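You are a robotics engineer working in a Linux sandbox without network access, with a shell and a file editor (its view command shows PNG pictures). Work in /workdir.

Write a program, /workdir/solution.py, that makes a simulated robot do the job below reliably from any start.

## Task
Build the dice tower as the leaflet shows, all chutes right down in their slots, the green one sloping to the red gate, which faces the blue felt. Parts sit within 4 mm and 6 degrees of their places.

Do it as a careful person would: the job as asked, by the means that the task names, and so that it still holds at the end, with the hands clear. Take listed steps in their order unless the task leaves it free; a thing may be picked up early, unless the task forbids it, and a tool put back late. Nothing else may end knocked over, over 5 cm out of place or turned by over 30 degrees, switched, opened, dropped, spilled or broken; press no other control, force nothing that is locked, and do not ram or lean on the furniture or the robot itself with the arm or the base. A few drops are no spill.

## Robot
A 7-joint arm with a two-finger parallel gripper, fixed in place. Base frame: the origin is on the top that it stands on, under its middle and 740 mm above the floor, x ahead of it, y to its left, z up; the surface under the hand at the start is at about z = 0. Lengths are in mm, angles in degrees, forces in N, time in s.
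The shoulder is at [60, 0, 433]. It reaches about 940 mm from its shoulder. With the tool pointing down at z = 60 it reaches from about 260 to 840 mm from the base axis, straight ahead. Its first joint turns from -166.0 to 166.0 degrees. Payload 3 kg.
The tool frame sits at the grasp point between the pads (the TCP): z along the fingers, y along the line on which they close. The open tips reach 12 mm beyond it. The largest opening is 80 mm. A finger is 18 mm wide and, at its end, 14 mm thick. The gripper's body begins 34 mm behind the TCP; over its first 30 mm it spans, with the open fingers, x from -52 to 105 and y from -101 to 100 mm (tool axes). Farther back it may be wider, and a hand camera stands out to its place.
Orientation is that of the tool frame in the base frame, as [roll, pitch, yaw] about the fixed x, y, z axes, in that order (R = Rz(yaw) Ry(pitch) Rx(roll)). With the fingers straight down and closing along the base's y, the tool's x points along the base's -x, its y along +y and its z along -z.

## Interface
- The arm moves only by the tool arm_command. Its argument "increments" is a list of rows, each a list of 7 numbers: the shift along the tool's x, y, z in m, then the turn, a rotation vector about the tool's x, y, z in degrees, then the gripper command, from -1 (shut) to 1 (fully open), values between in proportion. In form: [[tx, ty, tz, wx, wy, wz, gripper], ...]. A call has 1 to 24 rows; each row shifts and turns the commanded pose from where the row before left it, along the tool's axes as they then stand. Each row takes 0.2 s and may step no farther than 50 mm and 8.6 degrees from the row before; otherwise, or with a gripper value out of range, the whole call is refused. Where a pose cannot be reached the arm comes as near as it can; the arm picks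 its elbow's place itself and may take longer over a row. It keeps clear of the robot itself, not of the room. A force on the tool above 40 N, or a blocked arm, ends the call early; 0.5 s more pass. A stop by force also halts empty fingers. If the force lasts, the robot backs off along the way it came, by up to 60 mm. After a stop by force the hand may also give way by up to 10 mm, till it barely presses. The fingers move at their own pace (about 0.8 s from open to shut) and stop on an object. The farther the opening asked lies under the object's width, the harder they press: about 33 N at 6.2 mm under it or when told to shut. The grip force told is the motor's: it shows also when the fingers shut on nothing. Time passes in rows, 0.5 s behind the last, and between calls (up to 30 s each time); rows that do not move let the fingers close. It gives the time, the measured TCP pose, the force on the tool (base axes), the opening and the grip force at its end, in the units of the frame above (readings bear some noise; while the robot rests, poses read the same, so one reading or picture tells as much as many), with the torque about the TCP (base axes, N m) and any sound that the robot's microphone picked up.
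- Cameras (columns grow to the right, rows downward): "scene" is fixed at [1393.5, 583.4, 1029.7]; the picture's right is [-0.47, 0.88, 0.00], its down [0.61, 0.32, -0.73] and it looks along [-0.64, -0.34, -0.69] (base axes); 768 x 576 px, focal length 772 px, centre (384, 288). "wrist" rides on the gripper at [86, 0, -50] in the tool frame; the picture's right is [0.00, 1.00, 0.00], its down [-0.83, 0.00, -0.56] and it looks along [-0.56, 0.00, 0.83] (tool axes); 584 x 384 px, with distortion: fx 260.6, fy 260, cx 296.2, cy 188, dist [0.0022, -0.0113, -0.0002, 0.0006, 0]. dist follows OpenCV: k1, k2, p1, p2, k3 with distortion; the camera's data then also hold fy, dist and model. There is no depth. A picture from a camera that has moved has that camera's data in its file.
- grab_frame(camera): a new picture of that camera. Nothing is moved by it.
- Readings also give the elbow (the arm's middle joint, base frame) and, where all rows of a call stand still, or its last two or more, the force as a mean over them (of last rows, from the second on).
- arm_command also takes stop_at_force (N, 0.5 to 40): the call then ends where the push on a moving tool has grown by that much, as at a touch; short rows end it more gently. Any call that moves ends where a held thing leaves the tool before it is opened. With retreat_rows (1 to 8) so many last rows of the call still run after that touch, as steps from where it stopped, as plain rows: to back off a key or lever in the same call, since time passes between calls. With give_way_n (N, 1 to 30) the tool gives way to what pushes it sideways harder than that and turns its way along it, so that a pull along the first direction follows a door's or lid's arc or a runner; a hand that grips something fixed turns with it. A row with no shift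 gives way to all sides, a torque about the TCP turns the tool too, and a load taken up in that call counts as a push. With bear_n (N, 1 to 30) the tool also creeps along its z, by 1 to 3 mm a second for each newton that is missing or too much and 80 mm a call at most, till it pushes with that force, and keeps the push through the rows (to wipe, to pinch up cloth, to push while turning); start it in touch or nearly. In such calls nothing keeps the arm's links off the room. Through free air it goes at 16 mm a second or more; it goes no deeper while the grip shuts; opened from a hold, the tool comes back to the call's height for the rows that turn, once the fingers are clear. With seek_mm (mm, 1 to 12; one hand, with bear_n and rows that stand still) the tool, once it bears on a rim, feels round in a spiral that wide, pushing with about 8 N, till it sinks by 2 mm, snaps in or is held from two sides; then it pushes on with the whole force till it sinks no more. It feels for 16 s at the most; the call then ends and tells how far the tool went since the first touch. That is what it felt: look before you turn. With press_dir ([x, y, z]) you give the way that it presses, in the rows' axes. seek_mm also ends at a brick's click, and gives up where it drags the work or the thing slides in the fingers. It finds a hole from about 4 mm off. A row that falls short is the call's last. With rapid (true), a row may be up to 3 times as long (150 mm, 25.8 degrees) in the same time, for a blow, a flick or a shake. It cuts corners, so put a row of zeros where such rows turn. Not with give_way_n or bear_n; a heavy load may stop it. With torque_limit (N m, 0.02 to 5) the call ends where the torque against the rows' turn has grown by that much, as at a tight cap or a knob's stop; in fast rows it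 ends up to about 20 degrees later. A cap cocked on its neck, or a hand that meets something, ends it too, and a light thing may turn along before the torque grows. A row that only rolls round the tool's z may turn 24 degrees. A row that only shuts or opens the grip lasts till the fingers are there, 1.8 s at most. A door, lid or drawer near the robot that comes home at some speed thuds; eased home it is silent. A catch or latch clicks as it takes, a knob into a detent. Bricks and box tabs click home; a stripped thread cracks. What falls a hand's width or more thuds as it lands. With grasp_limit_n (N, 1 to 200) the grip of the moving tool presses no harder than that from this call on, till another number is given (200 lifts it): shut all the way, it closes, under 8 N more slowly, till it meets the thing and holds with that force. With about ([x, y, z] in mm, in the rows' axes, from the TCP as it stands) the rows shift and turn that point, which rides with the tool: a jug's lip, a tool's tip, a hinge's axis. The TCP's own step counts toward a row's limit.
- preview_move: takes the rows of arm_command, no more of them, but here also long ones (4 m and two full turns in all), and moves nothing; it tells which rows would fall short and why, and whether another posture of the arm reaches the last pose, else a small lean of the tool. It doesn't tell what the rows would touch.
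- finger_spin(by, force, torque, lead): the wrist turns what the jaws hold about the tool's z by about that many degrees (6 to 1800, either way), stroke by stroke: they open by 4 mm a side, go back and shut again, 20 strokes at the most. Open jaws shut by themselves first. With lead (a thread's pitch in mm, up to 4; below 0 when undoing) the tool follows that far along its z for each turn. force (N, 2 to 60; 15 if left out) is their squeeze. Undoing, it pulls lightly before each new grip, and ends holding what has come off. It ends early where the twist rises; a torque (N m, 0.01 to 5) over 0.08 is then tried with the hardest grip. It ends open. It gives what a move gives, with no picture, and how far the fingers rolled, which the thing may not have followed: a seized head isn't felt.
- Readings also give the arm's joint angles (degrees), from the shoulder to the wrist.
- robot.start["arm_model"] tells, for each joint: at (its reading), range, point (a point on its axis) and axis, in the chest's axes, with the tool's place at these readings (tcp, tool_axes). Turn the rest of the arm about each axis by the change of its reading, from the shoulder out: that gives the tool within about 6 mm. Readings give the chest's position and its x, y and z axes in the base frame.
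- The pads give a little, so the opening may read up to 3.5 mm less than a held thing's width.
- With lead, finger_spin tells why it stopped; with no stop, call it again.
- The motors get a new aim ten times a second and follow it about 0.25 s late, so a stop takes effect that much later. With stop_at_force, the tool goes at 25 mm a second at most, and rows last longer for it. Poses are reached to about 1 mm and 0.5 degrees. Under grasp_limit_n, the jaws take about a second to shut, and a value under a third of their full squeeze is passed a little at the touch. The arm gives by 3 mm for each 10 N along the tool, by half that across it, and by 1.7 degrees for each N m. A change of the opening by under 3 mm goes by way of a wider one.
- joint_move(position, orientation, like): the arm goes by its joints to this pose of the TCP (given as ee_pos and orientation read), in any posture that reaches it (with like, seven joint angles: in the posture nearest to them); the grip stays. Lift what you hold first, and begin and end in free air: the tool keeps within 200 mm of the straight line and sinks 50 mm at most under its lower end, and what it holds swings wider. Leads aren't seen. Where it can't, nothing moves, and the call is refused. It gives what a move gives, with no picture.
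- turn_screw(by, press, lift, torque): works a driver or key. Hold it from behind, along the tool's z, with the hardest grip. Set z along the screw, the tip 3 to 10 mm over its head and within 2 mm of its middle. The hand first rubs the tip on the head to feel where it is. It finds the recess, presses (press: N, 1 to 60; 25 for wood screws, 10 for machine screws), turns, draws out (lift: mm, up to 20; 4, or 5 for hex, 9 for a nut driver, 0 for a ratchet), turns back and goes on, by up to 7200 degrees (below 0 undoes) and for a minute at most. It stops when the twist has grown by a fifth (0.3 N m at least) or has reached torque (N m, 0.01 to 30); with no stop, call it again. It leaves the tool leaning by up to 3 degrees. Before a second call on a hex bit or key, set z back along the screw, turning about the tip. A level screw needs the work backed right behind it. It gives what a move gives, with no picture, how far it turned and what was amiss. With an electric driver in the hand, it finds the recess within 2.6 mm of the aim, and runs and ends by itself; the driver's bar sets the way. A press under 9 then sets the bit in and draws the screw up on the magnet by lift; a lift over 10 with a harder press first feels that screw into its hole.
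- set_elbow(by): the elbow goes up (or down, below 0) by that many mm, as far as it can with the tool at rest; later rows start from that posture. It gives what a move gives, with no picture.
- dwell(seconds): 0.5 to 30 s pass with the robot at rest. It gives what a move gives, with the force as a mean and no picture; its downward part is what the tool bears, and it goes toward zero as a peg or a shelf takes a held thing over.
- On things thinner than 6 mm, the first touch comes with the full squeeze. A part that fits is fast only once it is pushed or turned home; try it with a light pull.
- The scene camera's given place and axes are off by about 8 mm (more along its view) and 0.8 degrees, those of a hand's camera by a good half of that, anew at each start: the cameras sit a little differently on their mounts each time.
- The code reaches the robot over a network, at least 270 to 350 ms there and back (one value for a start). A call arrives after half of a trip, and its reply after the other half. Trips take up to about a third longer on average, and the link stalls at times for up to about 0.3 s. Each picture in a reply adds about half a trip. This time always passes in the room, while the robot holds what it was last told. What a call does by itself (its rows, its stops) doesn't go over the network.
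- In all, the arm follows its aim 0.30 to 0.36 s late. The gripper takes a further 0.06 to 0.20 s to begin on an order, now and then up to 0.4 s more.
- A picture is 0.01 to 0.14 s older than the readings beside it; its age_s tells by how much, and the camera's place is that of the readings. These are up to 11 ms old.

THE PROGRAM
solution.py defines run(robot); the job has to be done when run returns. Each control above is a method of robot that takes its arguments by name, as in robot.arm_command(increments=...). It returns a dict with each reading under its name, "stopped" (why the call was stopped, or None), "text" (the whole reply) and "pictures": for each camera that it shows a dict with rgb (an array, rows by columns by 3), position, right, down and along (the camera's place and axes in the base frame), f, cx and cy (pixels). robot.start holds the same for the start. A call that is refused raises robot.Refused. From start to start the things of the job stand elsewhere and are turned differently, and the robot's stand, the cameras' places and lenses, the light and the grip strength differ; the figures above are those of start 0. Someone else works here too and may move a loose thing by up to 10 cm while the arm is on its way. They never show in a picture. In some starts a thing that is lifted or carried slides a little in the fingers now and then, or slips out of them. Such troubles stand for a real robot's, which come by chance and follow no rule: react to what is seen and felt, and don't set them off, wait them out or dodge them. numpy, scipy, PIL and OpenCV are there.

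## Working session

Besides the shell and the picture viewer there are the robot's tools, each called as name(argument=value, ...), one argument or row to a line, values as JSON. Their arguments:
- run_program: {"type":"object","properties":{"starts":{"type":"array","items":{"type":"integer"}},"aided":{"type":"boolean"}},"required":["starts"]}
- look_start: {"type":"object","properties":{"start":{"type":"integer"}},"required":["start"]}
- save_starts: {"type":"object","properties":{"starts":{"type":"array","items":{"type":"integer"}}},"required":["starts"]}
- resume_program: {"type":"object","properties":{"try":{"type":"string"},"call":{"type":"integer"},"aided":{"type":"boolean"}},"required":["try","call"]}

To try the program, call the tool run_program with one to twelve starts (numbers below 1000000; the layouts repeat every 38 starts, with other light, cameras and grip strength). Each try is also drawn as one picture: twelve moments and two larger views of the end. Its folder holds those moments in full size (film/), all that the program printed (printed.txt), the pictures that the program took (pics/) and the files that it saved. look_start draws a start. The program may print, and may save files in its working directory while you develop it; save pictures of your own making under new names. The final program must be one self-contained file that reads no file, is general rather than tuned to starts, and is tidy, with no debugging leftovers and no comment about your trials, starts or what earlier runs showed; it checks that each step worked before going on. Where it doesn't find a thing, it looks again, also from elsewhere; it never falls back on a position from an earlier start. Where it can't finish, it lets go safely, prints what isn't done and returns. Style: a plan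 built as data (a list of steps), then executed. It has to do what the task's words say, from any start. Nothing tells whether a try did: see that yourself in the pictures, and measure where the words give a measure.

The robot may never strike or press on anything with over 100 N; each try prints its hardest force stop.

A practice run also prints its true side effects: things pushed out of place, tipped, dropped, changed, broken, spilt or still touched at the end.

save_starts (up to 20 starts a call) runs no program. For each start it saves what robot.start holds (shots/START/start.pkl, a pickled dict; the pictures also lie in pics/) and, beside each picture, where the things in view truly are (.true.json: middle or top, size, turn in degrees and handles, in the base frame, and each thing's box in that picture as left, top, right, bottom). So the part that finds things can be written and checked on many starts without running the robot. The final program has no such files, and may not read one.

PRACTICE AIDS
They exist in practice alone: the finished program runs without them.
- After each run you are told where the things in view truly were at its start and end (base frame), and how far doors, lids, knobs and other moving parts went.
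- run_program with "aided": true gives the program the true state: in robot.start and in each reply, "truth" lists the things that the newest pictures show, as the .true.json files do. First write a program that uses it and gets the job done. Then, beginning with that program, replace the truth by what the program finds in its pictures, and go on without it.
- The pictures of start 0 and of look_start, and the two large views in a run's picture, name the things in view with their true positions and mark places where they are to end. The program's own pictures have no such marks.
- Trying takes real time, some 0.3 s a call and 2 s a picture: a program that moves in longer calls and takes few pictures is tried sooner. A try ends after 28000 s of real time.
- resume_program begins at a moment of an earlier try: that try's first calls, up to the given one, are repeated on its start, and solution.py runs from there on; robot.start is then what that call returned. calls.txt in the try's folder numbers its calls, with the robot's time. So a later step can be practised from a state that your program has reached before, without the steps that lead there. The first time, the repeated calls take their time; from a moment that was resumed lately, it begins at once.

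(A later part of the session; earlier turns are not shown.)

```bash
cd /workdir && sed -n '/TESTDROP/,/cannot be stood/p' runs/042_start144/trace.txt | grep -v "  fit\|  hop" | cut -c1-220; tail -40 runs/042_start144/trace.txt | cut -c1-220; cat show.py
```

```text
[61] NOTE TESTDROP first side wall [733.   417.27 241.73]
[61] TROUBLE Trouble('test drop')
[61] NOTE recover False
[62] ==== step 3 stand the first side wall t 117.30 cpu 7.15
[65] pic 17 wrist
[68] pic 18 wrist
[68] seek first side wall 0.96 [812.79 416.47  31.71]
[71] pic 19 wrist
[75] pic 20 wrist
[78] pic 21 wrist
[78] seek first side wall 0.96 [814.8  418.69  26.92]
[78] inspect 0.84 [814.24 416.98  25.47] [-0.14  0.97  0.19]
[78] drag [814.24 416.98  25.47] [-51.96  30.     0.  ] 38 0.60 0.60
[83] STOP arm_command stopped in row 3: the force on the tool changed by as much a [-0.50 0.50 1.50] [0.03 -0.01 -0.01]
[88] pic 22 wrist
[92] pic 23 wrist
[96] pic 24 wrist
[96] seek first side wall 0.97 [767.43 447.05  20.51]
[96] inspect 0.79 [767.73 445.85  18.33] [-0.09  0.98  0.17]
[96] drag [767.73 445.85  18.33] [-10.   0.   0.] 38 0 0.56
[100] STOP arm_command stopped in row 24: the force on the tool changed by as much  [0.20 0.40 0.30] [0.02 -0.04 0.02]
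[105] pic 25 wrist
[109] pic 26 wrist
[112] pic 27 wrist
[112] seek first side wall 0.98 [757.97 447.03  20.91]
[112] inspect 0.79 [758.09 446.31  18.1 ] [-0.09  0.98  0.17]
[112] drag [758.09 446.31  18.1 ] [-106.07  106.07  -15.75] 38 0 0.33
[112] drag [758.09 446.31  18.1 ] [-106.07  106.07  -15.75] 20 0.60 0.79
[117] STOP arm_command stopped in row 3: the force on the tool changed by as much a [1.30 0.50 0.70] [-0.01 -0.01 0.03]
[119] SOUND heard thud, thud
[120] TROUBLE Trouble('the first side wall cannot be stood up')
[439]   hop [ 46.9  53.   13.4  74.1 -12.9  53.6 -19.8] [473.5 624.2 195.1] 0.10 819.30
[441] pic 127 wrist
[442]   hop [ 49.   54.4   9.8  70.6  -9.   55.3 -47.7] [484.8 625.8 195.7] 0.10 823.90
[444] pic 128 wrist
[445]   hop [62.7 54.  -5.1 70.8  4.4 54.8 49.6] [448.2 649.3 195.1] 0.10 829.10
[447] pic 129 wrist
[447] seek first side wall 0.58 [547.07 797.69  42.78]
[448]   hop [ 71.6 -19.8  -0.7 156.5  -0.1  62.6   0.1] [160.5 291.7 310.7] 0.10 835.60
[450] pic 130 wrist
[451]   hop [ 66.3 -18.1 -14.5 161.7 -15.   35.2 -96.3] [283.9 290.1 290.3] 0.10 840.90
[453] pic 131 wrist
[453] seek first side wall 0.62 [135.38  86.93  43.4 ]
[454]   hop [ 15.9   8.2  33.4 160.4  46.7  10.2 -13.3] [312.5 265.8 171.9] 0.10 846.70
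[455]   hop [-10.5  21.9  58.8 159.7  79.2  -3.4  26.6] [294.2 235.6 144.3] 0.10 848.80
[456]   hop [-35.8  34.5  82.9 159.3 109.7 -15.8  68.4] [256.4 220.6 176. ] 0.10 851.00
[456] REFUSED joint_move it found no way there; nothing moved [-35.8  34.5  82.9 159.3 109.7 -15.8  68.4] [-42.16  28.64  73.37 170.86 119.06 -18.94 113.  ]
[456] NOTE hop refused 3
[457]   hop [-38.4  30.7  77.6 164.8 115.8 -16.6  89.3] [227.1 140.8 155.2] 0.10 852.90
[457] REFUSED joint_move it found no way there; nothing moved [-38.4  30.7  77.6 164.8 115.8 -16.6  89.3] [-42.16  28.64  73.37 170.86 119.06 -18.94 113.  ]
[457] NOTE hop refused 2
[458]   hop [-38.7  28.2  73.6 166.8 121.9 -16.7  96.1] [207.8 103.1 150.8] 0.10 854.60
[458] REFUSED joint_move it found no way there; nothing moved [-38.7  28.2  73.6 166.8 121.9 -16.7  96.1] [-42.16  28.64  73.37 170.86 119.06 -18.94 113.  ]
[458] NOTE hop refused 1
[459]   hop [-39.1  27.5  71.3 167.6 124.9 -17.2  99.1] [196.7  85.1 149.8] 0.10 856.10
[459] REFUSED joint_move it found no way there; nothing moved [-39.1  27.5  71.3 167.6 124.9 -17.2  99.1] [-42.16  28.64  73.37 170.86 119.06 -18.94 113.  ]
[459] NOTE hop refused 0
[460] TROUBLE Trouble('the arm fell short')
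[460] NOTE recover True
[462] NOTE recover False
[463] NOTE recover True
[465] NOTE recover True
[466] NOTE recover True
[468] NOTE recover False
[469] NOTE recover True
[471] NOTE recover True
[472] NOTE recover True
[474] NOTE recover False
[475] NOTE recover True
[477] NOTE recover True
[478] NOTE recover True
"""show.py run f12 p7 ... : overlays of fits / plain pictures"""
import sys,glob,pickle
from k import *
def rundir(r): return glob.glob(f'/workdir/runs/{r}*')[0]
def getpic(d,n,corr=None):
    x=pickle.load(open(f'{d}/p{n:03d}.pkl','rb')); data=dict(x['data'],rgb=cv2.imdecode(x['png'],1))
    p=Picture(data,x['corr'] if corr is None else corr,x['q'],x['opening'],x['camera']=='wrist',x['white']); p.x=x; p.n=n; return p
def getfits(d):
    out={}
    with open(f'{d}/fits.pkl','rb') as f:
        while True:
            try: x=pickle.load(f); out[x['id']]=x
            except EOFError: return out
def mk(name,pose,held):
    t=Thing(name,SHAPES[name],pose); t.held=held; return t
def draw(p,things=(),others=(),S=1.6,gamma=.75):
    im=cv2.resize((255*(p.rgb[:,:,::-1]/255)**gamma).astype(np.uint8),None,fx=S,fy=S,interpolation=cv2.INTER_CUBIC)
    for t in things:
        e=find_edges(p,t,list(others),np.zeros(3),3)
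        if e is None: continue
        miss,w=nearest_steps(e,np.zeros(len(e.pixels)),.8)
        for u,m,ww in zip(e.pixels,miss,w):
            cv2.circle(im,tuple(np.round(((u+.5)*S-.5)*8).astype(int).tolist()),7,(0,255,0) if ww>.25 else (255,0,255),-1,cv2.LINE_AA,3)
    if p.tool is not None: im=im[::-1,::-1].copy()
    else: im=cv2.resize(im,(int(584*S),int(384*S)))
    cv2.putText(im,str(p.n),(5,25),0,.8,(0,255,255),2)
    return im
def tile(ims,name='v/a.jpg',cols=None):
    cols=cols or (1 if len(ims)==1 else 2 if len(ims)<=4 else 3)
    ims=ims+[np.zeros_like(ims[0])]*(-len(ims)%cols)
    cv2.imwrite('/workdir/'+name,np.vstack([np.hstack(ims[i:i+cols]) for i in range(0,len(ims),cols)]))
if __name__=='__main__':
    d=rundir(sys.argv[1]); ims=[]; S=1.4 if len(sys.argv)<=6 else 1.0
    for a in sys.argv[2:]:
        if a[0]=='f':
            F=getfits(d); fs=[F[int(i)] for i in a[1:].split(',')]; f=fs[0]
            ims.append(draw(getpic(d,f['pics'][-1],f['corr']),[mk(g['name'],g['after'],g['held']) for g in fs],[mk(*o) for o in f['others'] if o[0] not in [g['name'] for g in fs]],S))
        else: ims.append(draw(getpic(d,int(a[1:])),S=S))
    tile(ims)
```

```bash
cd /workdir && python3 show.py 042_start144 p17 p19 p22 p25 p27 p28 && cp v/a.jpg v/b.jpg && python3 show.py 042_start149 p15 p16 p17 p18; sed -n '/TESTDROP/,/cannot find/p' runs/042_start149/trace.txt | grep -v "  fit\|  hop" | cut -c1-220 | head -40
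```

```text
[49] NOTE TESTDROP first side wall [423.59 117.44 225.07]
[49] TROUBLE Trouble('test drop')
[49] NOTE recover False
[50] ==== step 3 stand the first side wall t 88.10 cpu 5.51
[53] pic 15 wrist
[56] pic 16 wrist
[56] seek first side wall 0.70 [158.48 -22.29  77.74]
[59] pic 17 wrist
[62] pic 18 wrist
[62] seek first side wall 0.72 [136.81 176.76  73.83]
[66] pic 19 wrist
[70] pic 20 wrist
[73] pic 21 wrist
[73] seek first side wall 0.61 [160.66 214.68 115.68]
[77] pic 22 wrist
[80] pic 23 wrist
[80] seek first side wall 0.76 [105.45 -30.69  35.64]
[84] pic 24 wrist
[87] pic 25 wrist
[87] seek first side wall 0.65 [ 30.08 959.54  98.29]
[90] pic 26 wrist
[93] pic 27 wrist
[96] pic 28 wrist
[96] seek first side wall 0.66 [-272.72  429.33   46.24]
[96] TROUBLE Trouble('cannot find the first side wall')
```

View /workdir/v/b.jpg

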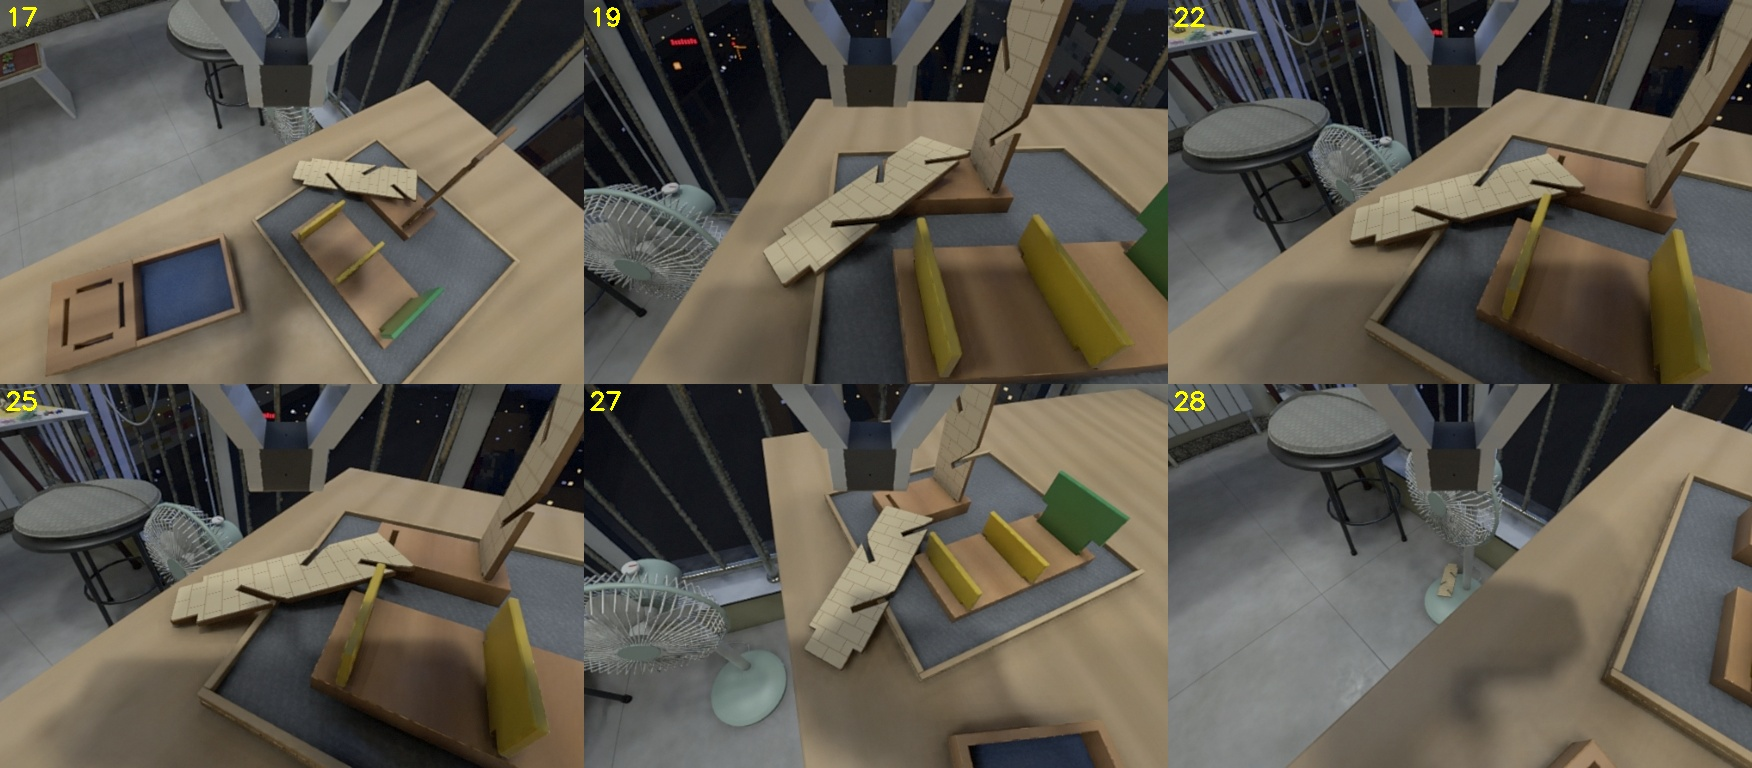

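View /workdir/v/a.jpg

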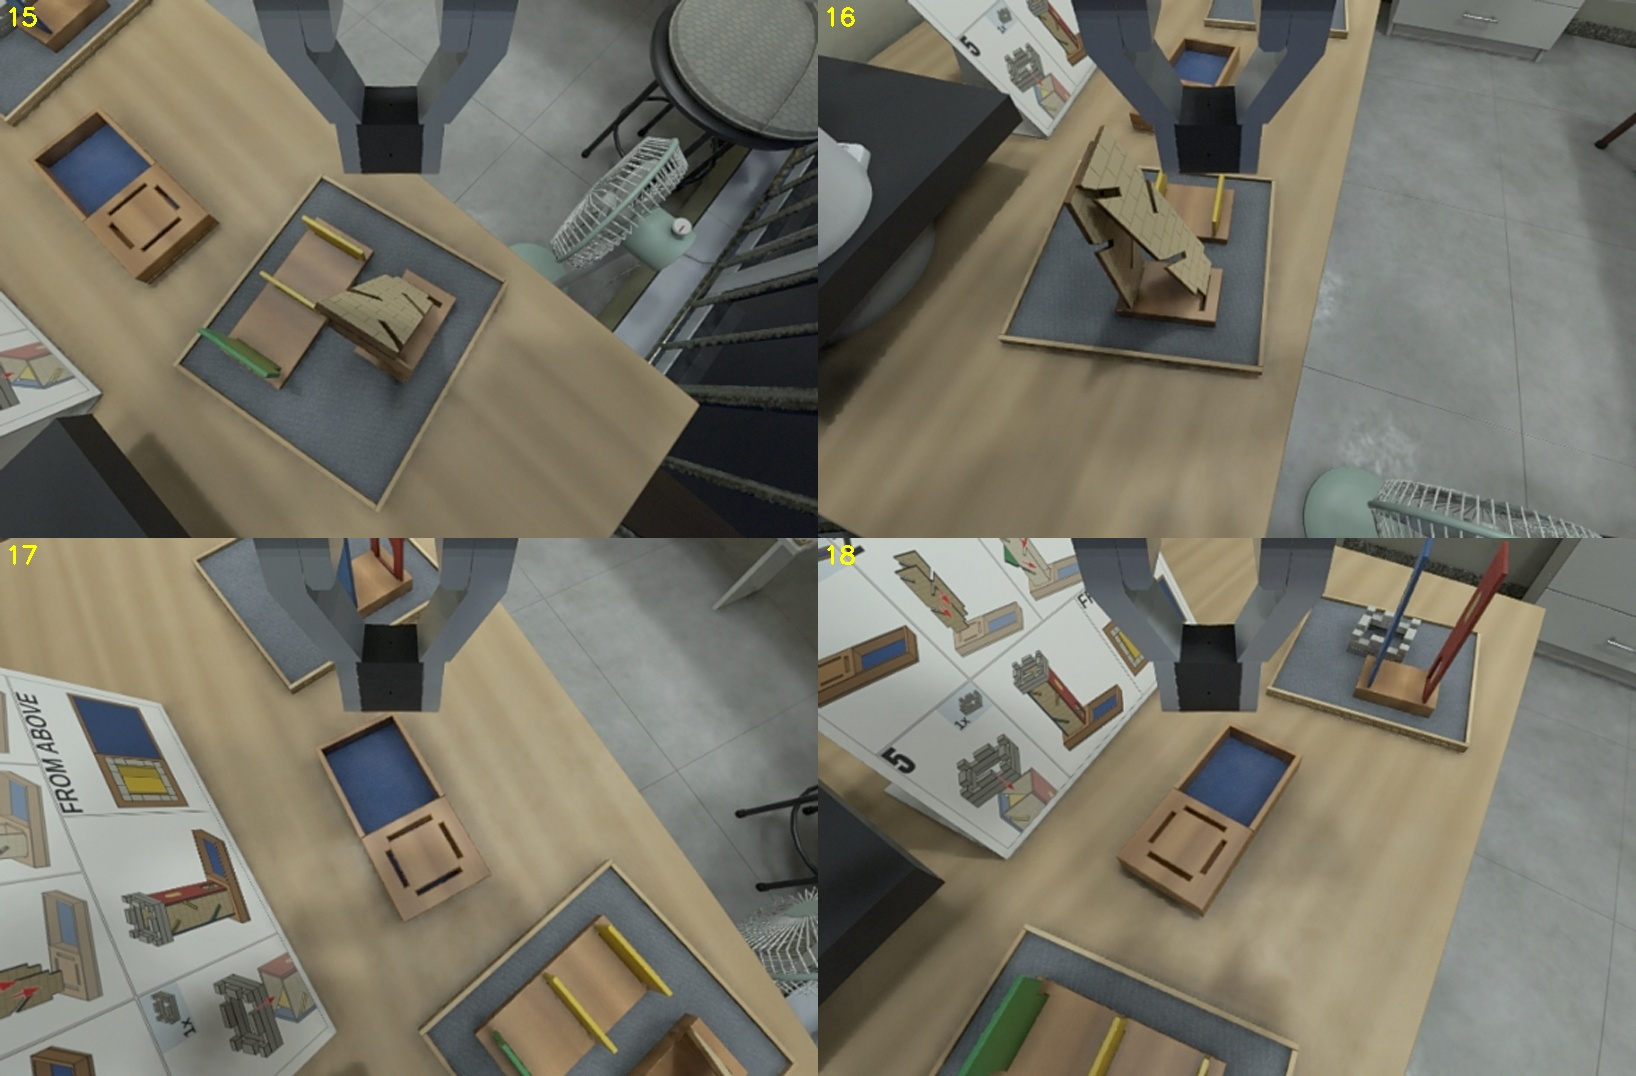

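```bash
cd /workdir; ls; wc -l src/*; cat src/i_handle.py
```

```text
ba.py
ba2.py
ba3.py
cal1.py
cal2.py
col.py
cr.py
dev.py
dev_tail.py
drop_tail.py
dset.py
e1.py
e1.txt
e10.py
e11.py
e12.py
e13.py
e14.py
e15.py
e2.py
e2.txt
e3.py
e4.py
e5.py
e6.py
e7.py
e8.py
e9.py
e_a.py
e_b.py
e_c.py
e_d.py
ease.py
ease2.py
ease3.py
ed.py
exp1.py
exp_tail.py
fallen.pkl
final.py
final_v11.py
final_v12.py
final_v13.py
final_v7.py
fit0.py
he13.npy
he24.npy
held.pkl
held_set.py
k.py
layouts.pkl
lib0.py
mk.sh
mont.py
multi.py
o1.txt
o2.txt
old
pics
pv.py
rawpic.py
reach.py
rep.py
rep2.py
rs_real.txt
rsim.py
runs
shots
show.py
sim.py
sim_a.txt
sim_a2.txt
sim_b.txt
sim_b2.txt
slides.py
solution.py
src
src_v1
src_v10
src_v11
src_v12
src_v13
src_v2
src_v3
src_v4
src_v5
src_v6
src_v7
src_v8
src_v9
st.py
start0
strip.py
t1.py
t2.py
t200.py
t3.py
t4.py
t5.py
t6.py
t7.py
t8.py
t9.py
t_base.py
t_crown.py
t_cs.py
t_cv.py
t_d2.py
t_d3.py
t_diag.py
t_ins.py
t_leaf.py
t_leaf2.py
t_leaf3.py
t_leaf4.py
t_leaf5.py
t_n2.py
t_nw.py
t_ref.py
t_right.py
t_seek.py
t_slide.py
t_spot.py
t_st.py
t_tilt.py
t_tray.py
t_tray2.py
t_tray3.py
t_v.py
t_white.py
t_white2.py
tab.py
top.py
top2.py
util.py
v
wf.py
   101 src/a_geom.py
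   119 src/b_kin.py
   154 src/c_plan.py
   165 src/d_kit.py
   415 src/e_vision.py
   118 src/f_hand.py
   359 src/g_room.py
   138 src/h_grips.py
   371 src/i_handle.py
   279 src/j_build.py
    45 src/k_plan.py
  2264 total

# ------------------------------------------------------------------------------ handling parts


class Handler(Room):
    """Takes parts and sets them down."""

    def __init__(self, robot):
        super().__init__(robot)
        self.way_out = []
        self.tried = []         # the grips taken so far, each with the part's name
        self.slots = {}         # the rack slots that plates were taken from
        self.astray = {}        # the parts that do not stand ready, each with the place where it was last seen

    def leave(self):
        """Backs out of a narrow place the way that the hand came."""
        way, self.way_out = self.way_out, []
        if way:
            self.hand.move(*way, mm=8)

    def unrack(self, part):
        if part.name in self.racked:
            self.racked.remove(part.name)
            self.slots[part.name] = part.pose

    def site(self, fitting):
        return self.tower if fitting.in_tower else np.eye(4)

    def paths(self, fitting, grip, site=None):
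        """For each seat, the tool's path from free air to where it lets go."""
        site = self.site(fitting) if site is None else site
        return [[site @ shift(*offset) @ seat @ grip for offset in fitting.approach]
                + [site @ seat @ up(fitting.let_go) @ grip] for seat in fitting.seats]

    def placings(self, part, fitting, grip, width):
        """For each seat that a grip can serve: its index, and the postures before it as usable_postures gives them."""
        if fitting.grips:
            boxes, fingers = self.boxes([part.name, *self.built]), finger_balls(14)
        else:
            boxes, fingers = self.boxes([part.name]), NO_LOAD
        for index, path in enumerate(self.paths(fitting, grip)):
            if room_at(path, boxes, fingers) < 0:
                continue
            if not fitting.grips:
                path.append(path[-1] @ up(-HOVER))
                if not all(self.is_clear(finger_points(width + 2, leg) + 2.7 * Z, part.name) for leg in zip(path, path[1:])):
                    continue
            yield index, *usable_postures(path, boxes, fingers, step=5.0)

    def bring(self, part, fitting):
        """Carries the held part to the handiest seat's approach; returns that seat's index."""
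        hand = self.hand
        options = [(worth(ease) - strain - np.linalg.norm(q - hand.q) / 900, index, q)
                   for index, *ways in self.placings(part, fitting, inv(part.pose), hand.opening)
                   for q, ease, strain in zip(*ways)]
        if not options:
            raise OutOfReach(f"the place for the {part.name} is out of reach")
        _, index, q = max(options, key=lambda option: option[0])
        self.go(q)
        return index

    # ---- taking

    def approaches(self, part, pose, grip):
        """The postures from which a grip can be taken on a part at a pose, as usable_postures gives them."""
        path, opening = [pose @ grip.hover, pose @ grip.pose], jaws_for(grip)
        boxes, is_astray = self.boxes([part.name]), part.name in self.astray
        fingers = finger_balls(opening)[4 if is_astray else 2:]
        if room_at(path, boxes, fingers) < 0 or not self.is_clear(finger_points(opening + 1, path) + 2.7 * Z, part.name):
            return np.zeros((0, 7)), np.zeros(0), np.zeros(0)
        return usable_postures(path + [up(HOVER) @ path[1]] * is_astray, boxes, fingers)

    def choose_grip(self, part, grips, fitting):
        """The grip, and the posture before it, that suit both picking and placing and keep the carry short; or None."""
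        best, choice = -np.inf, None
        for grip in grips:
            cost = grip.cost + 0.2 * sum(name == part.name and sum(gap(pose, grip.pose)) < 14 for name, pose in self.tried)
            if worth(1.0) - cost < best:
                continue
            picks, pick_ease, pick_strain = self.approaches(part, part.pose, grip)
            if not len(picks) or worth(pick_ease.max()) - cost < best:
                continue
            for _, places, place_ease, place_strain in self.placings(part, fitting, grip.pose, grip.width):
                value = (worth(np.minimum(pick_ease[:, None], place_ease)) - cost - (pick_strain[:, None] + place_strain) / 2
                         - np.linalg.norm(picks[:, None] - places, axis=2) / 900
                         - np.linalg.norm(picks - self.hand.q, axis=1)[:, None] / 4000).max(1, initial=-np.inf)
                if value.max() > best:
                    best, choice = value.max(), (grip, picks[value.argmax()])
                if best > worth(pick_ease.max()) - cost - 0.15:
                    break
        trace("grip", part.name, choice and untwist(choice[0].pose @ DOWN), choice and choice[0].width, best, choice and choice[1])
        return choice

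    def take(self, part, grip, q, pictures):
        """Grips a part and lifts it; a last picture on the way refines what the given ones have shown."""
        hand = self.hand
        self.tried.append((part.name, grip.pose))
        self.go(q)
        hand.set_jaws(jaws_for(grip))
        pictures = [*pictures, self.picture()]
        doubt = [0.5] * 6 if part.name in self.astray else (0.7, 0.7, 0.1, 0.2, 0.1, 0.5)
        if not (self.measure(part.name, pictures[-1:], doubt, 0.4) and self.measure(part.name, pictures, doubt, 0.4)):
            raise Trouble(f"the {part.name} has moved")
        hover, at = part.pose @ grip.hover, part.pose @ grip.pose
        self.way_out = [hover]
        hand.move(between(hover, at, 0.42), mm=10)
        if not hand.feel(at, force=5, mm=1.5 if part.name in self.astray else 3):
            hand.settle()
        elif hand.pose[2, 3] < at[2, 3] + (6 if part.name in self.astray else 3.5):
            trace("touched", (hand.pose - at)[:3, 3])
            hand.move(up(0.5) @ hand.aim)
        else:
            raise Trouble(f"the fingers met something at the {part.name}")
        if grip.width > 20:
            hand.shut_gently()
        else:
            hand.set_jaws(0)
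        trace("closed", hand.opening)
        if abs(hand.opening - grip.width) > 2.5 + grip.width / 30:
            hand.set_jaws(jaws_for(grip))
            raise Trouble(f"the fingers missed the {part.name}")
        slip = untwist(inv(self.picture().tool) @ at)
        trace("in hand", slip)
        self.unrack(part)
        part.pose, part.held = twist(slip * [1, 0, 1, 0, 1, 0]) @ inv(grip.pose), True
        self.way_out = [up(HOVER + 10) @ hand.aim]
        if hand.feel(up(22) @ hand.aim, force=15, mm=4):
            raise Trouble(f"the {part.name} is stuck")
        self.leave()
        self.check_hold(part, self.picture())

    def check_hold(self, part, picture):
        """Makes sure that a part is still held, and measures how it lies in the fingers unless it is seen edge-on."""
        if self.hand.opening < 2:
            raise Trouble(f"the {part.name} has slipped out")
        tool = inv(part.pose)
        if self.hand.opening < 8 or self.measure(part.name, [picture], (1, 1, 1, 0.5, 0.5, 0.5), 0.6, tool[:3, 3]):
            return
        sagged = [shift(*picture.tool[2, :3] * -sag) @ part.pose for sag in range(-12, 22, 4)]
        swung = [ry(angle) @ part.pose for angle in span(40, 10)]
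        doubt = np.r_[1.5, 1.5, 1.5, 1 + 2 * np.abs(tool[:3, 1])]
        for poses, doubts in ((sagged, [doubt]), (swung, [2 * doubt, doubt])):
            pose, quality = best_fit([picture], part, poses, [], doubts, tool[:3, 3])
            if quality > 0.53:
                part.pose = pose
                return

    # ---- setting down

    def hand_error(self, part, picture):
        """How far the held part is from where the hand was told to have it."""
        return apply(picture.tool, part.pose[:3, 3]) - apply(self.hand.aim, part.pose[:3, 3])

    def feel_in(self, part, fitting, place, error):
        """Slides the held part into its place; where it catches, backs off and tries again a little to the side.

        It may hang lower in the fingers than it was taken: a stop well inside the mouth counts as the seat,
        and beside an upright slot a touch on the ledge tells a catch from a seat that is met very early.
        """
        hand = self.hand

        def tool(offset, height):
            return shift(*-error) @ place @ shift(*offset) @ up(height) @ inv(part.pose)

        def height_now():
            return (inv(place) @ hand.pose @ part.pose)[2, 3]

        centre = offset = np.zeros(3)
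        has_ledge = part.shape is not CROWN and place[2, 2] > 0.9
        lowest, caught, tries, way = np.inf, np.inf, iter(()), [tool(offset, height_now() - 1.5)]
        while True:
            hand.feel(*way, tool(offset, fitting.let_go or -6), force=fitting.force)
            height = height_now()
            trace("feel", bool(hand.stopped), offset[:2], height, untwist(inv(place) @ hand.pose @ part.pose))
            if height < -4:
                raise Catch(f"there is nothing under the {part.name}")
            if height < min(fitting.mouth, caught) - 3:
                return
            if has_ledge:
                beside, has_ledge = Y * np.copysign(8, (place - self.tower)[:3, 3] @ place[:3, 1]), False
                hand.move(tool(offset, height + 25), tool(beside, height + 25), mm=6)
                hand.feel(tool(beside, fitting.mouth - 5), force=fitting.force, mm=2)
                sag = height_now() - fitting.mouth
                trace("ledge", sag)
                part.pose = part.pose @ up(-sag)
                if height - sag < fitting.mouth - 3:
                    way = [tool(beside, fitting.mouth + 4), tool(offset, fitting.mouth + 4)]
                    continue
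                height -= sag
                way = [tool(beside, height + 4)]
            else:
                way = [tool(offset, height + 4)]
            if height < lowest - 4:
                lowest, centre, tries = height, offset, iter(fitting.play[int(height < fitting.mouth + 12)])
            step = next(tries, None)
            if step is None:
                part.pose = part.pose @ up(max(0, fitting.mouth - height))
                raise Catch(f"the {part.name} does not go in")
            offset, caught = centre + step, height
            way.append(tool(offset, height + 4))

    def release(self, part, place, way_out):
        self.hand.set_jaws(self.hand.opening + 10)
        part.pose, part.held = place, False
        self.way_out = [way_out]

    def laid(self, part, spot, yaw, stance, margin):
        """The pose of a part that rests with its middle over a spot, and points just over the ground under and round it."""
        half = np.abs(stance[:3, :3]) @ part.shape.half
        ground = shift(*spot[:2], self.ground(spot)) @ rz(yaw)
        area = apply(ground, grid(*(span(size + margin, int(size / 2) + 8) for size in half[:2]), 2))
        return ground @ up(half[2]) @ stance @ shift(*-part.shape.middle), area

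    def free_places(self, part, stances):
        """Poses in which a part would rest on a clear and level spot, the handiest first; each with its stance's index."""
        table, boxes = self.table_frame(), self.boxes([part.name, *TRAYS]) + STAND
        length = apply(inv(table), self.things[TRAYS[1]].pose[:3, 3])[0]
        spots = [apply(self.things[tray].pose, (x, y, 0)) for tray, x, y in RACK_TOPS]
        spots += list(apply(table, grid(np.arange(-90, length + 91, 45), np.arange(-90, 181, 45), 0)))
        for spot in sorted(spots, key=lambda spot: abs(np.hypot(*(spot - SHOULDER)[:2]) - 470)):
            if any(self.ground(beside) != self.ground(spot) for beside in spot + grid((-15, 15), (-15, 15), 0)):
                continue
            for (index, stance), turn in itertools.product(enumerate(stances), range(0, 360, 45)):
                pose, area = self.laid(part, spot, heading(SHOULDER - spot) + turn, stance, 12)
                if (apply(inv(table), area)[:, 1].min() > -130 and self.is_clear(area, part.name)
                        and box_clearance(np.pad(area, ((0, 0), (0, 1)))[None], boxes)[0] > 0):
                    yield index, pose

    def resting(self, part, stances, next_grips=None):
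        """A fitting for free places; given a list of next grips for each stance, those where one is easy to take."""
        seats = (pose for index, pose in self.free_places(part, stances) if next_grips is None
                 or any(self.approaches(part, pose, grip)[1].max(initial=0) > 0.4 for grip in next_grips[index]))
        seats = [up(FINGER_ROOM * (pose[2, 2] < 0.9)) @ pose for pose in itertools.islice(seats, 40)]
        return Fitting(part.name, seats, (), [Z * HOVER, Z * 14], 3)

    def parkings(self, part):
        """Fittings for the empty slots that a plate can stand in: those of its rack, for a side wall also the base's."""
        rack = [slot for name, slot in self.slots.items() if RACKS[name][:2] == RACKS.get(part.name, ())[:2]]
        groups = [(rack, 17.6 if part.name in SIDE_WALLS + END_WALLS else 11.6)]
        if part.shape is SIDE_WALL:
            groups += [([self.tower @ rz(side) @ shift(0, WALL_OFFSET) for side in sides], TAB) for sides in ((0, 180), (90, 270))]
        for slots, depth in groups:
            seats = [slot @ rz(turn) for slot in slots for turn in (0, 180)
                     if all(gap(slot, self.things[name].pose)[0] > 10 for name in self.built)]
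            yield Fitting(part.name, seats, (), [Z * (depth + 38), Z * (depth + 8)], 4, False, depth, WALL_PLAY)

    def berths(self, part):
        """Fittings for the places where a part may be set down, the best first.

        If it cannot be stood up, it is laid down so that it can be from there; at last it is laid down anyhow.
        """
        fitting, upright = FITTINGS[part.name], list(self.parkings(part))
        if part.name not in SIDE_WALLS + END_WALLS:
            upright.append(self.resting(part, [np.eye(4)], [fitting.grips[:8]]))
        elif part.name in self.astray:
            upright.append(fitting._replace(grips=(), let_go=0.0))
        yield from upright
        righting = [[grip for grip in any_grips(part.shape, stance) if grip.pose[2, 2] < -0.45 and any(
            ease.max(initial=0) > 0.3 for berth in upright for _, _, ease, _ in self.placings(part, berth, grip.pose, grip.width))]
            for stance in lying(part.shape)]
        yield self.resting(part, lying(part.shape), righting)
        yield self.resting(part, stances_of(part.shape))

    def set_down(self, part, berth):
        """Sets the held part down at the handiest seat of a berth."""
        hand = self.hand
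        index = self.bring(part, berth)
        self.check_hold(part, self.picture())
        path, place = self.paths(berth, inv(part.pose))[index], self.site(berth) @ berth.seats[index]
        trace("put down", berth.in_tower, berth.mouth, place[:3, 3], place[2, :3])
        self.way_out = path[-3::-1]
        if hand.feel(*path[:-1], force=5, mm=2.5):
            hand.move(up(4) @ hand.aim)
        if berth.mouth:
            self.feel_in(part, berth, place, self.hand_error(part, self.picture()))
        elif not hand.feel(up(-10 - FINGER_ROOM) @ path[-1], force=berth.force, mm=0.8):
            raise Trouble(f"there is nothing under the {part.name}")
        if place[2, 2] < 0.9:
            place = hand.pose @ part.pose
        self.release(part, place, hand.aim @ up(-HOVER))
        self.astray[part.name] = apply(place, part.shape.middle)
        if place[2, 2] > 0.9:
            del self.astray[part.name]
        if berth.in_tower:
            self.built.append(part.name)

    def put_down(self, part, berths):
        """Sets the held part down at the first of some berths where that works."""
        for berth in berths:
            with contextlib.suppress(OutOfReach, Catch):
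                self.set_down(part, berth)
            self.leave()
            if not part.held:
                return
        raise OutOfReach(f"there is nowhere to put the {part.name}")

    # ---- getting back a part that is astray

    def drags(self, part, stance):
        """The poses to which a part could slide, sinking into a stance where there is room; each with how handy it is."""
        yaw, boxes = heading((part.pose @ inv(stance))[:3, 0]), self.boxes([part.name]) + [COLUMN]
        for turn in range(0, 360, 15):
            pose = part.pose
            for length in range(10, 161, 10):
                pose = shift(*10 * rz(turn)[:3, 0]) @ pose
                if not self.is_clear(apply(pose, part.shape.points) + 2.7 * Z, part.name):
                    break
                spot = apply(pose, part.shape.middle)
                flat, area = self.laid(part, spot, yaw, stance, 22)
                if self.is_clear(apply(flat, part.shape.points) + 2 * Z, part.name):
                    pose = flat
                headroom = box_clearance(np.r_[spot[:2], 170, 0][None, None], boxes)[0]
                yield (0.3 * ramp(headroom, 0, 140) - 2 * self.solid(area, [part.name]).mean() - self.carrying_risk(spot) / 10
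                       - 0.5 * ramp(abs(np.hypot(*(spot - SHOULDER)[:2]) - 470), 80, 400) - abs(length - 40) / 1200), pose

    def choose_drag(self, part):
        """Where to draw a part to, with the tool's path for that and its first posture. Spots that offer a grip come first."""
        stance = max(stances_of(part.shape), key=lambda stance: stance[2, :3] @ part.pose[2, :3])
        grips, points = any_grips(part.shape, stance)[::3], apply(part.pose, part.shape.points)
        goals = [pose for _, pose in sorted(self.drags(part, stance), key=lambda option: -option[0])[:80:2]]
        goals.sort(key=lambda pose: not any(self.approaches(part, pose, grip)[1].max(initial=0) > 0.3 for grip in grips))
        middle = apply(part.pose, part.shape.middle)
        rise = up(points[:, 2].max() - middle[2] + 30)
        boxes, fingers, options = self.boxes([part.name]), finger_balls(0)[4:], []
        for goal, share, tilt in itertools.product(goals[:8], (0, 0.6), (0, 20, 38, 52)):
            way = apply(goal, part.shape.middle) - middle
            touch = middle + share * (points[(points @ way).argmax()] - middle)
            turns = [rz(yaw) @ ry(side * tilt) @ DOWN for yaw in range(0, 360, 20) for side in (1, -1)[:1 + bool(tilt)]]
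            starts = [shift(*touch) @ turn @ shift(*-fingertip(turn)) for turn in turns]
            paths = [[rise @ start, start, shift(*way) @ start] for start in starts]
            _, index, q = best_posture(paths, boxes, self.hand.q, fingers, 8.0)
            if q is not None:
                options.append((rate(q[None], paths[index], boxes, fingers)[0], goal, paths[index], q))
                trace("drag", middle, way, tilt, share, options[-1][0])
                if options[-1][0] > 0.5:
                    break
        if not options:
            raise OutOfReach(f"there is no grip on the {part.name} as it lies")
        return max(options, key=lambda option: option[0])[1:]

    def drag(self, part):
        """Draws a part that cannot be gripped to a handier spot, with the shut fingertips pressing on it."""
        hand = self.hand
        goal, (over, start, end), q = self.choose_drag(part)
        hand.set_jaws(0)
        self.go(q)
        self.way_out = [over]
        if hand.feel(up(-20) @ start, force=3, mm=2):
            hand.wipe((end - start)[:3, 3] * [1, 1, 0], force=5)
            part.pose, self.way_out = goal, [over @ inv(start) @ hand.aim]
        self.leave()

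    def rescue(self, part):
        """Finds a part that is astray and handles it once, so that it stands ready or is a step nearer to that."""
        berths, fitting = self.berths(part), FITTINGS[part.name]
        if not part.held:
            pictures = self.seek(part, self.astray[part.name])
            if part.pose[2, 2] > np.cos(np.radians(2.5)) and self.choose_grip(part, fitting.grips, fitting):
                del self.astray[part.name]
                return
            grips = [grip for grip in any_grips(part.shape, part.pose) if len(self.approaches(part, part.pose, grip)[0])]
            for berth in berths if grips else ():
                choice = self.choose_grip(part, grips, berth)
                if choice:
                    break
            else:
                self.drag(part)
                return
            berths = itertools.chain([berth], berths)
            self.take(part, *choice, pictures)
        self.put_down(part, berths)
```

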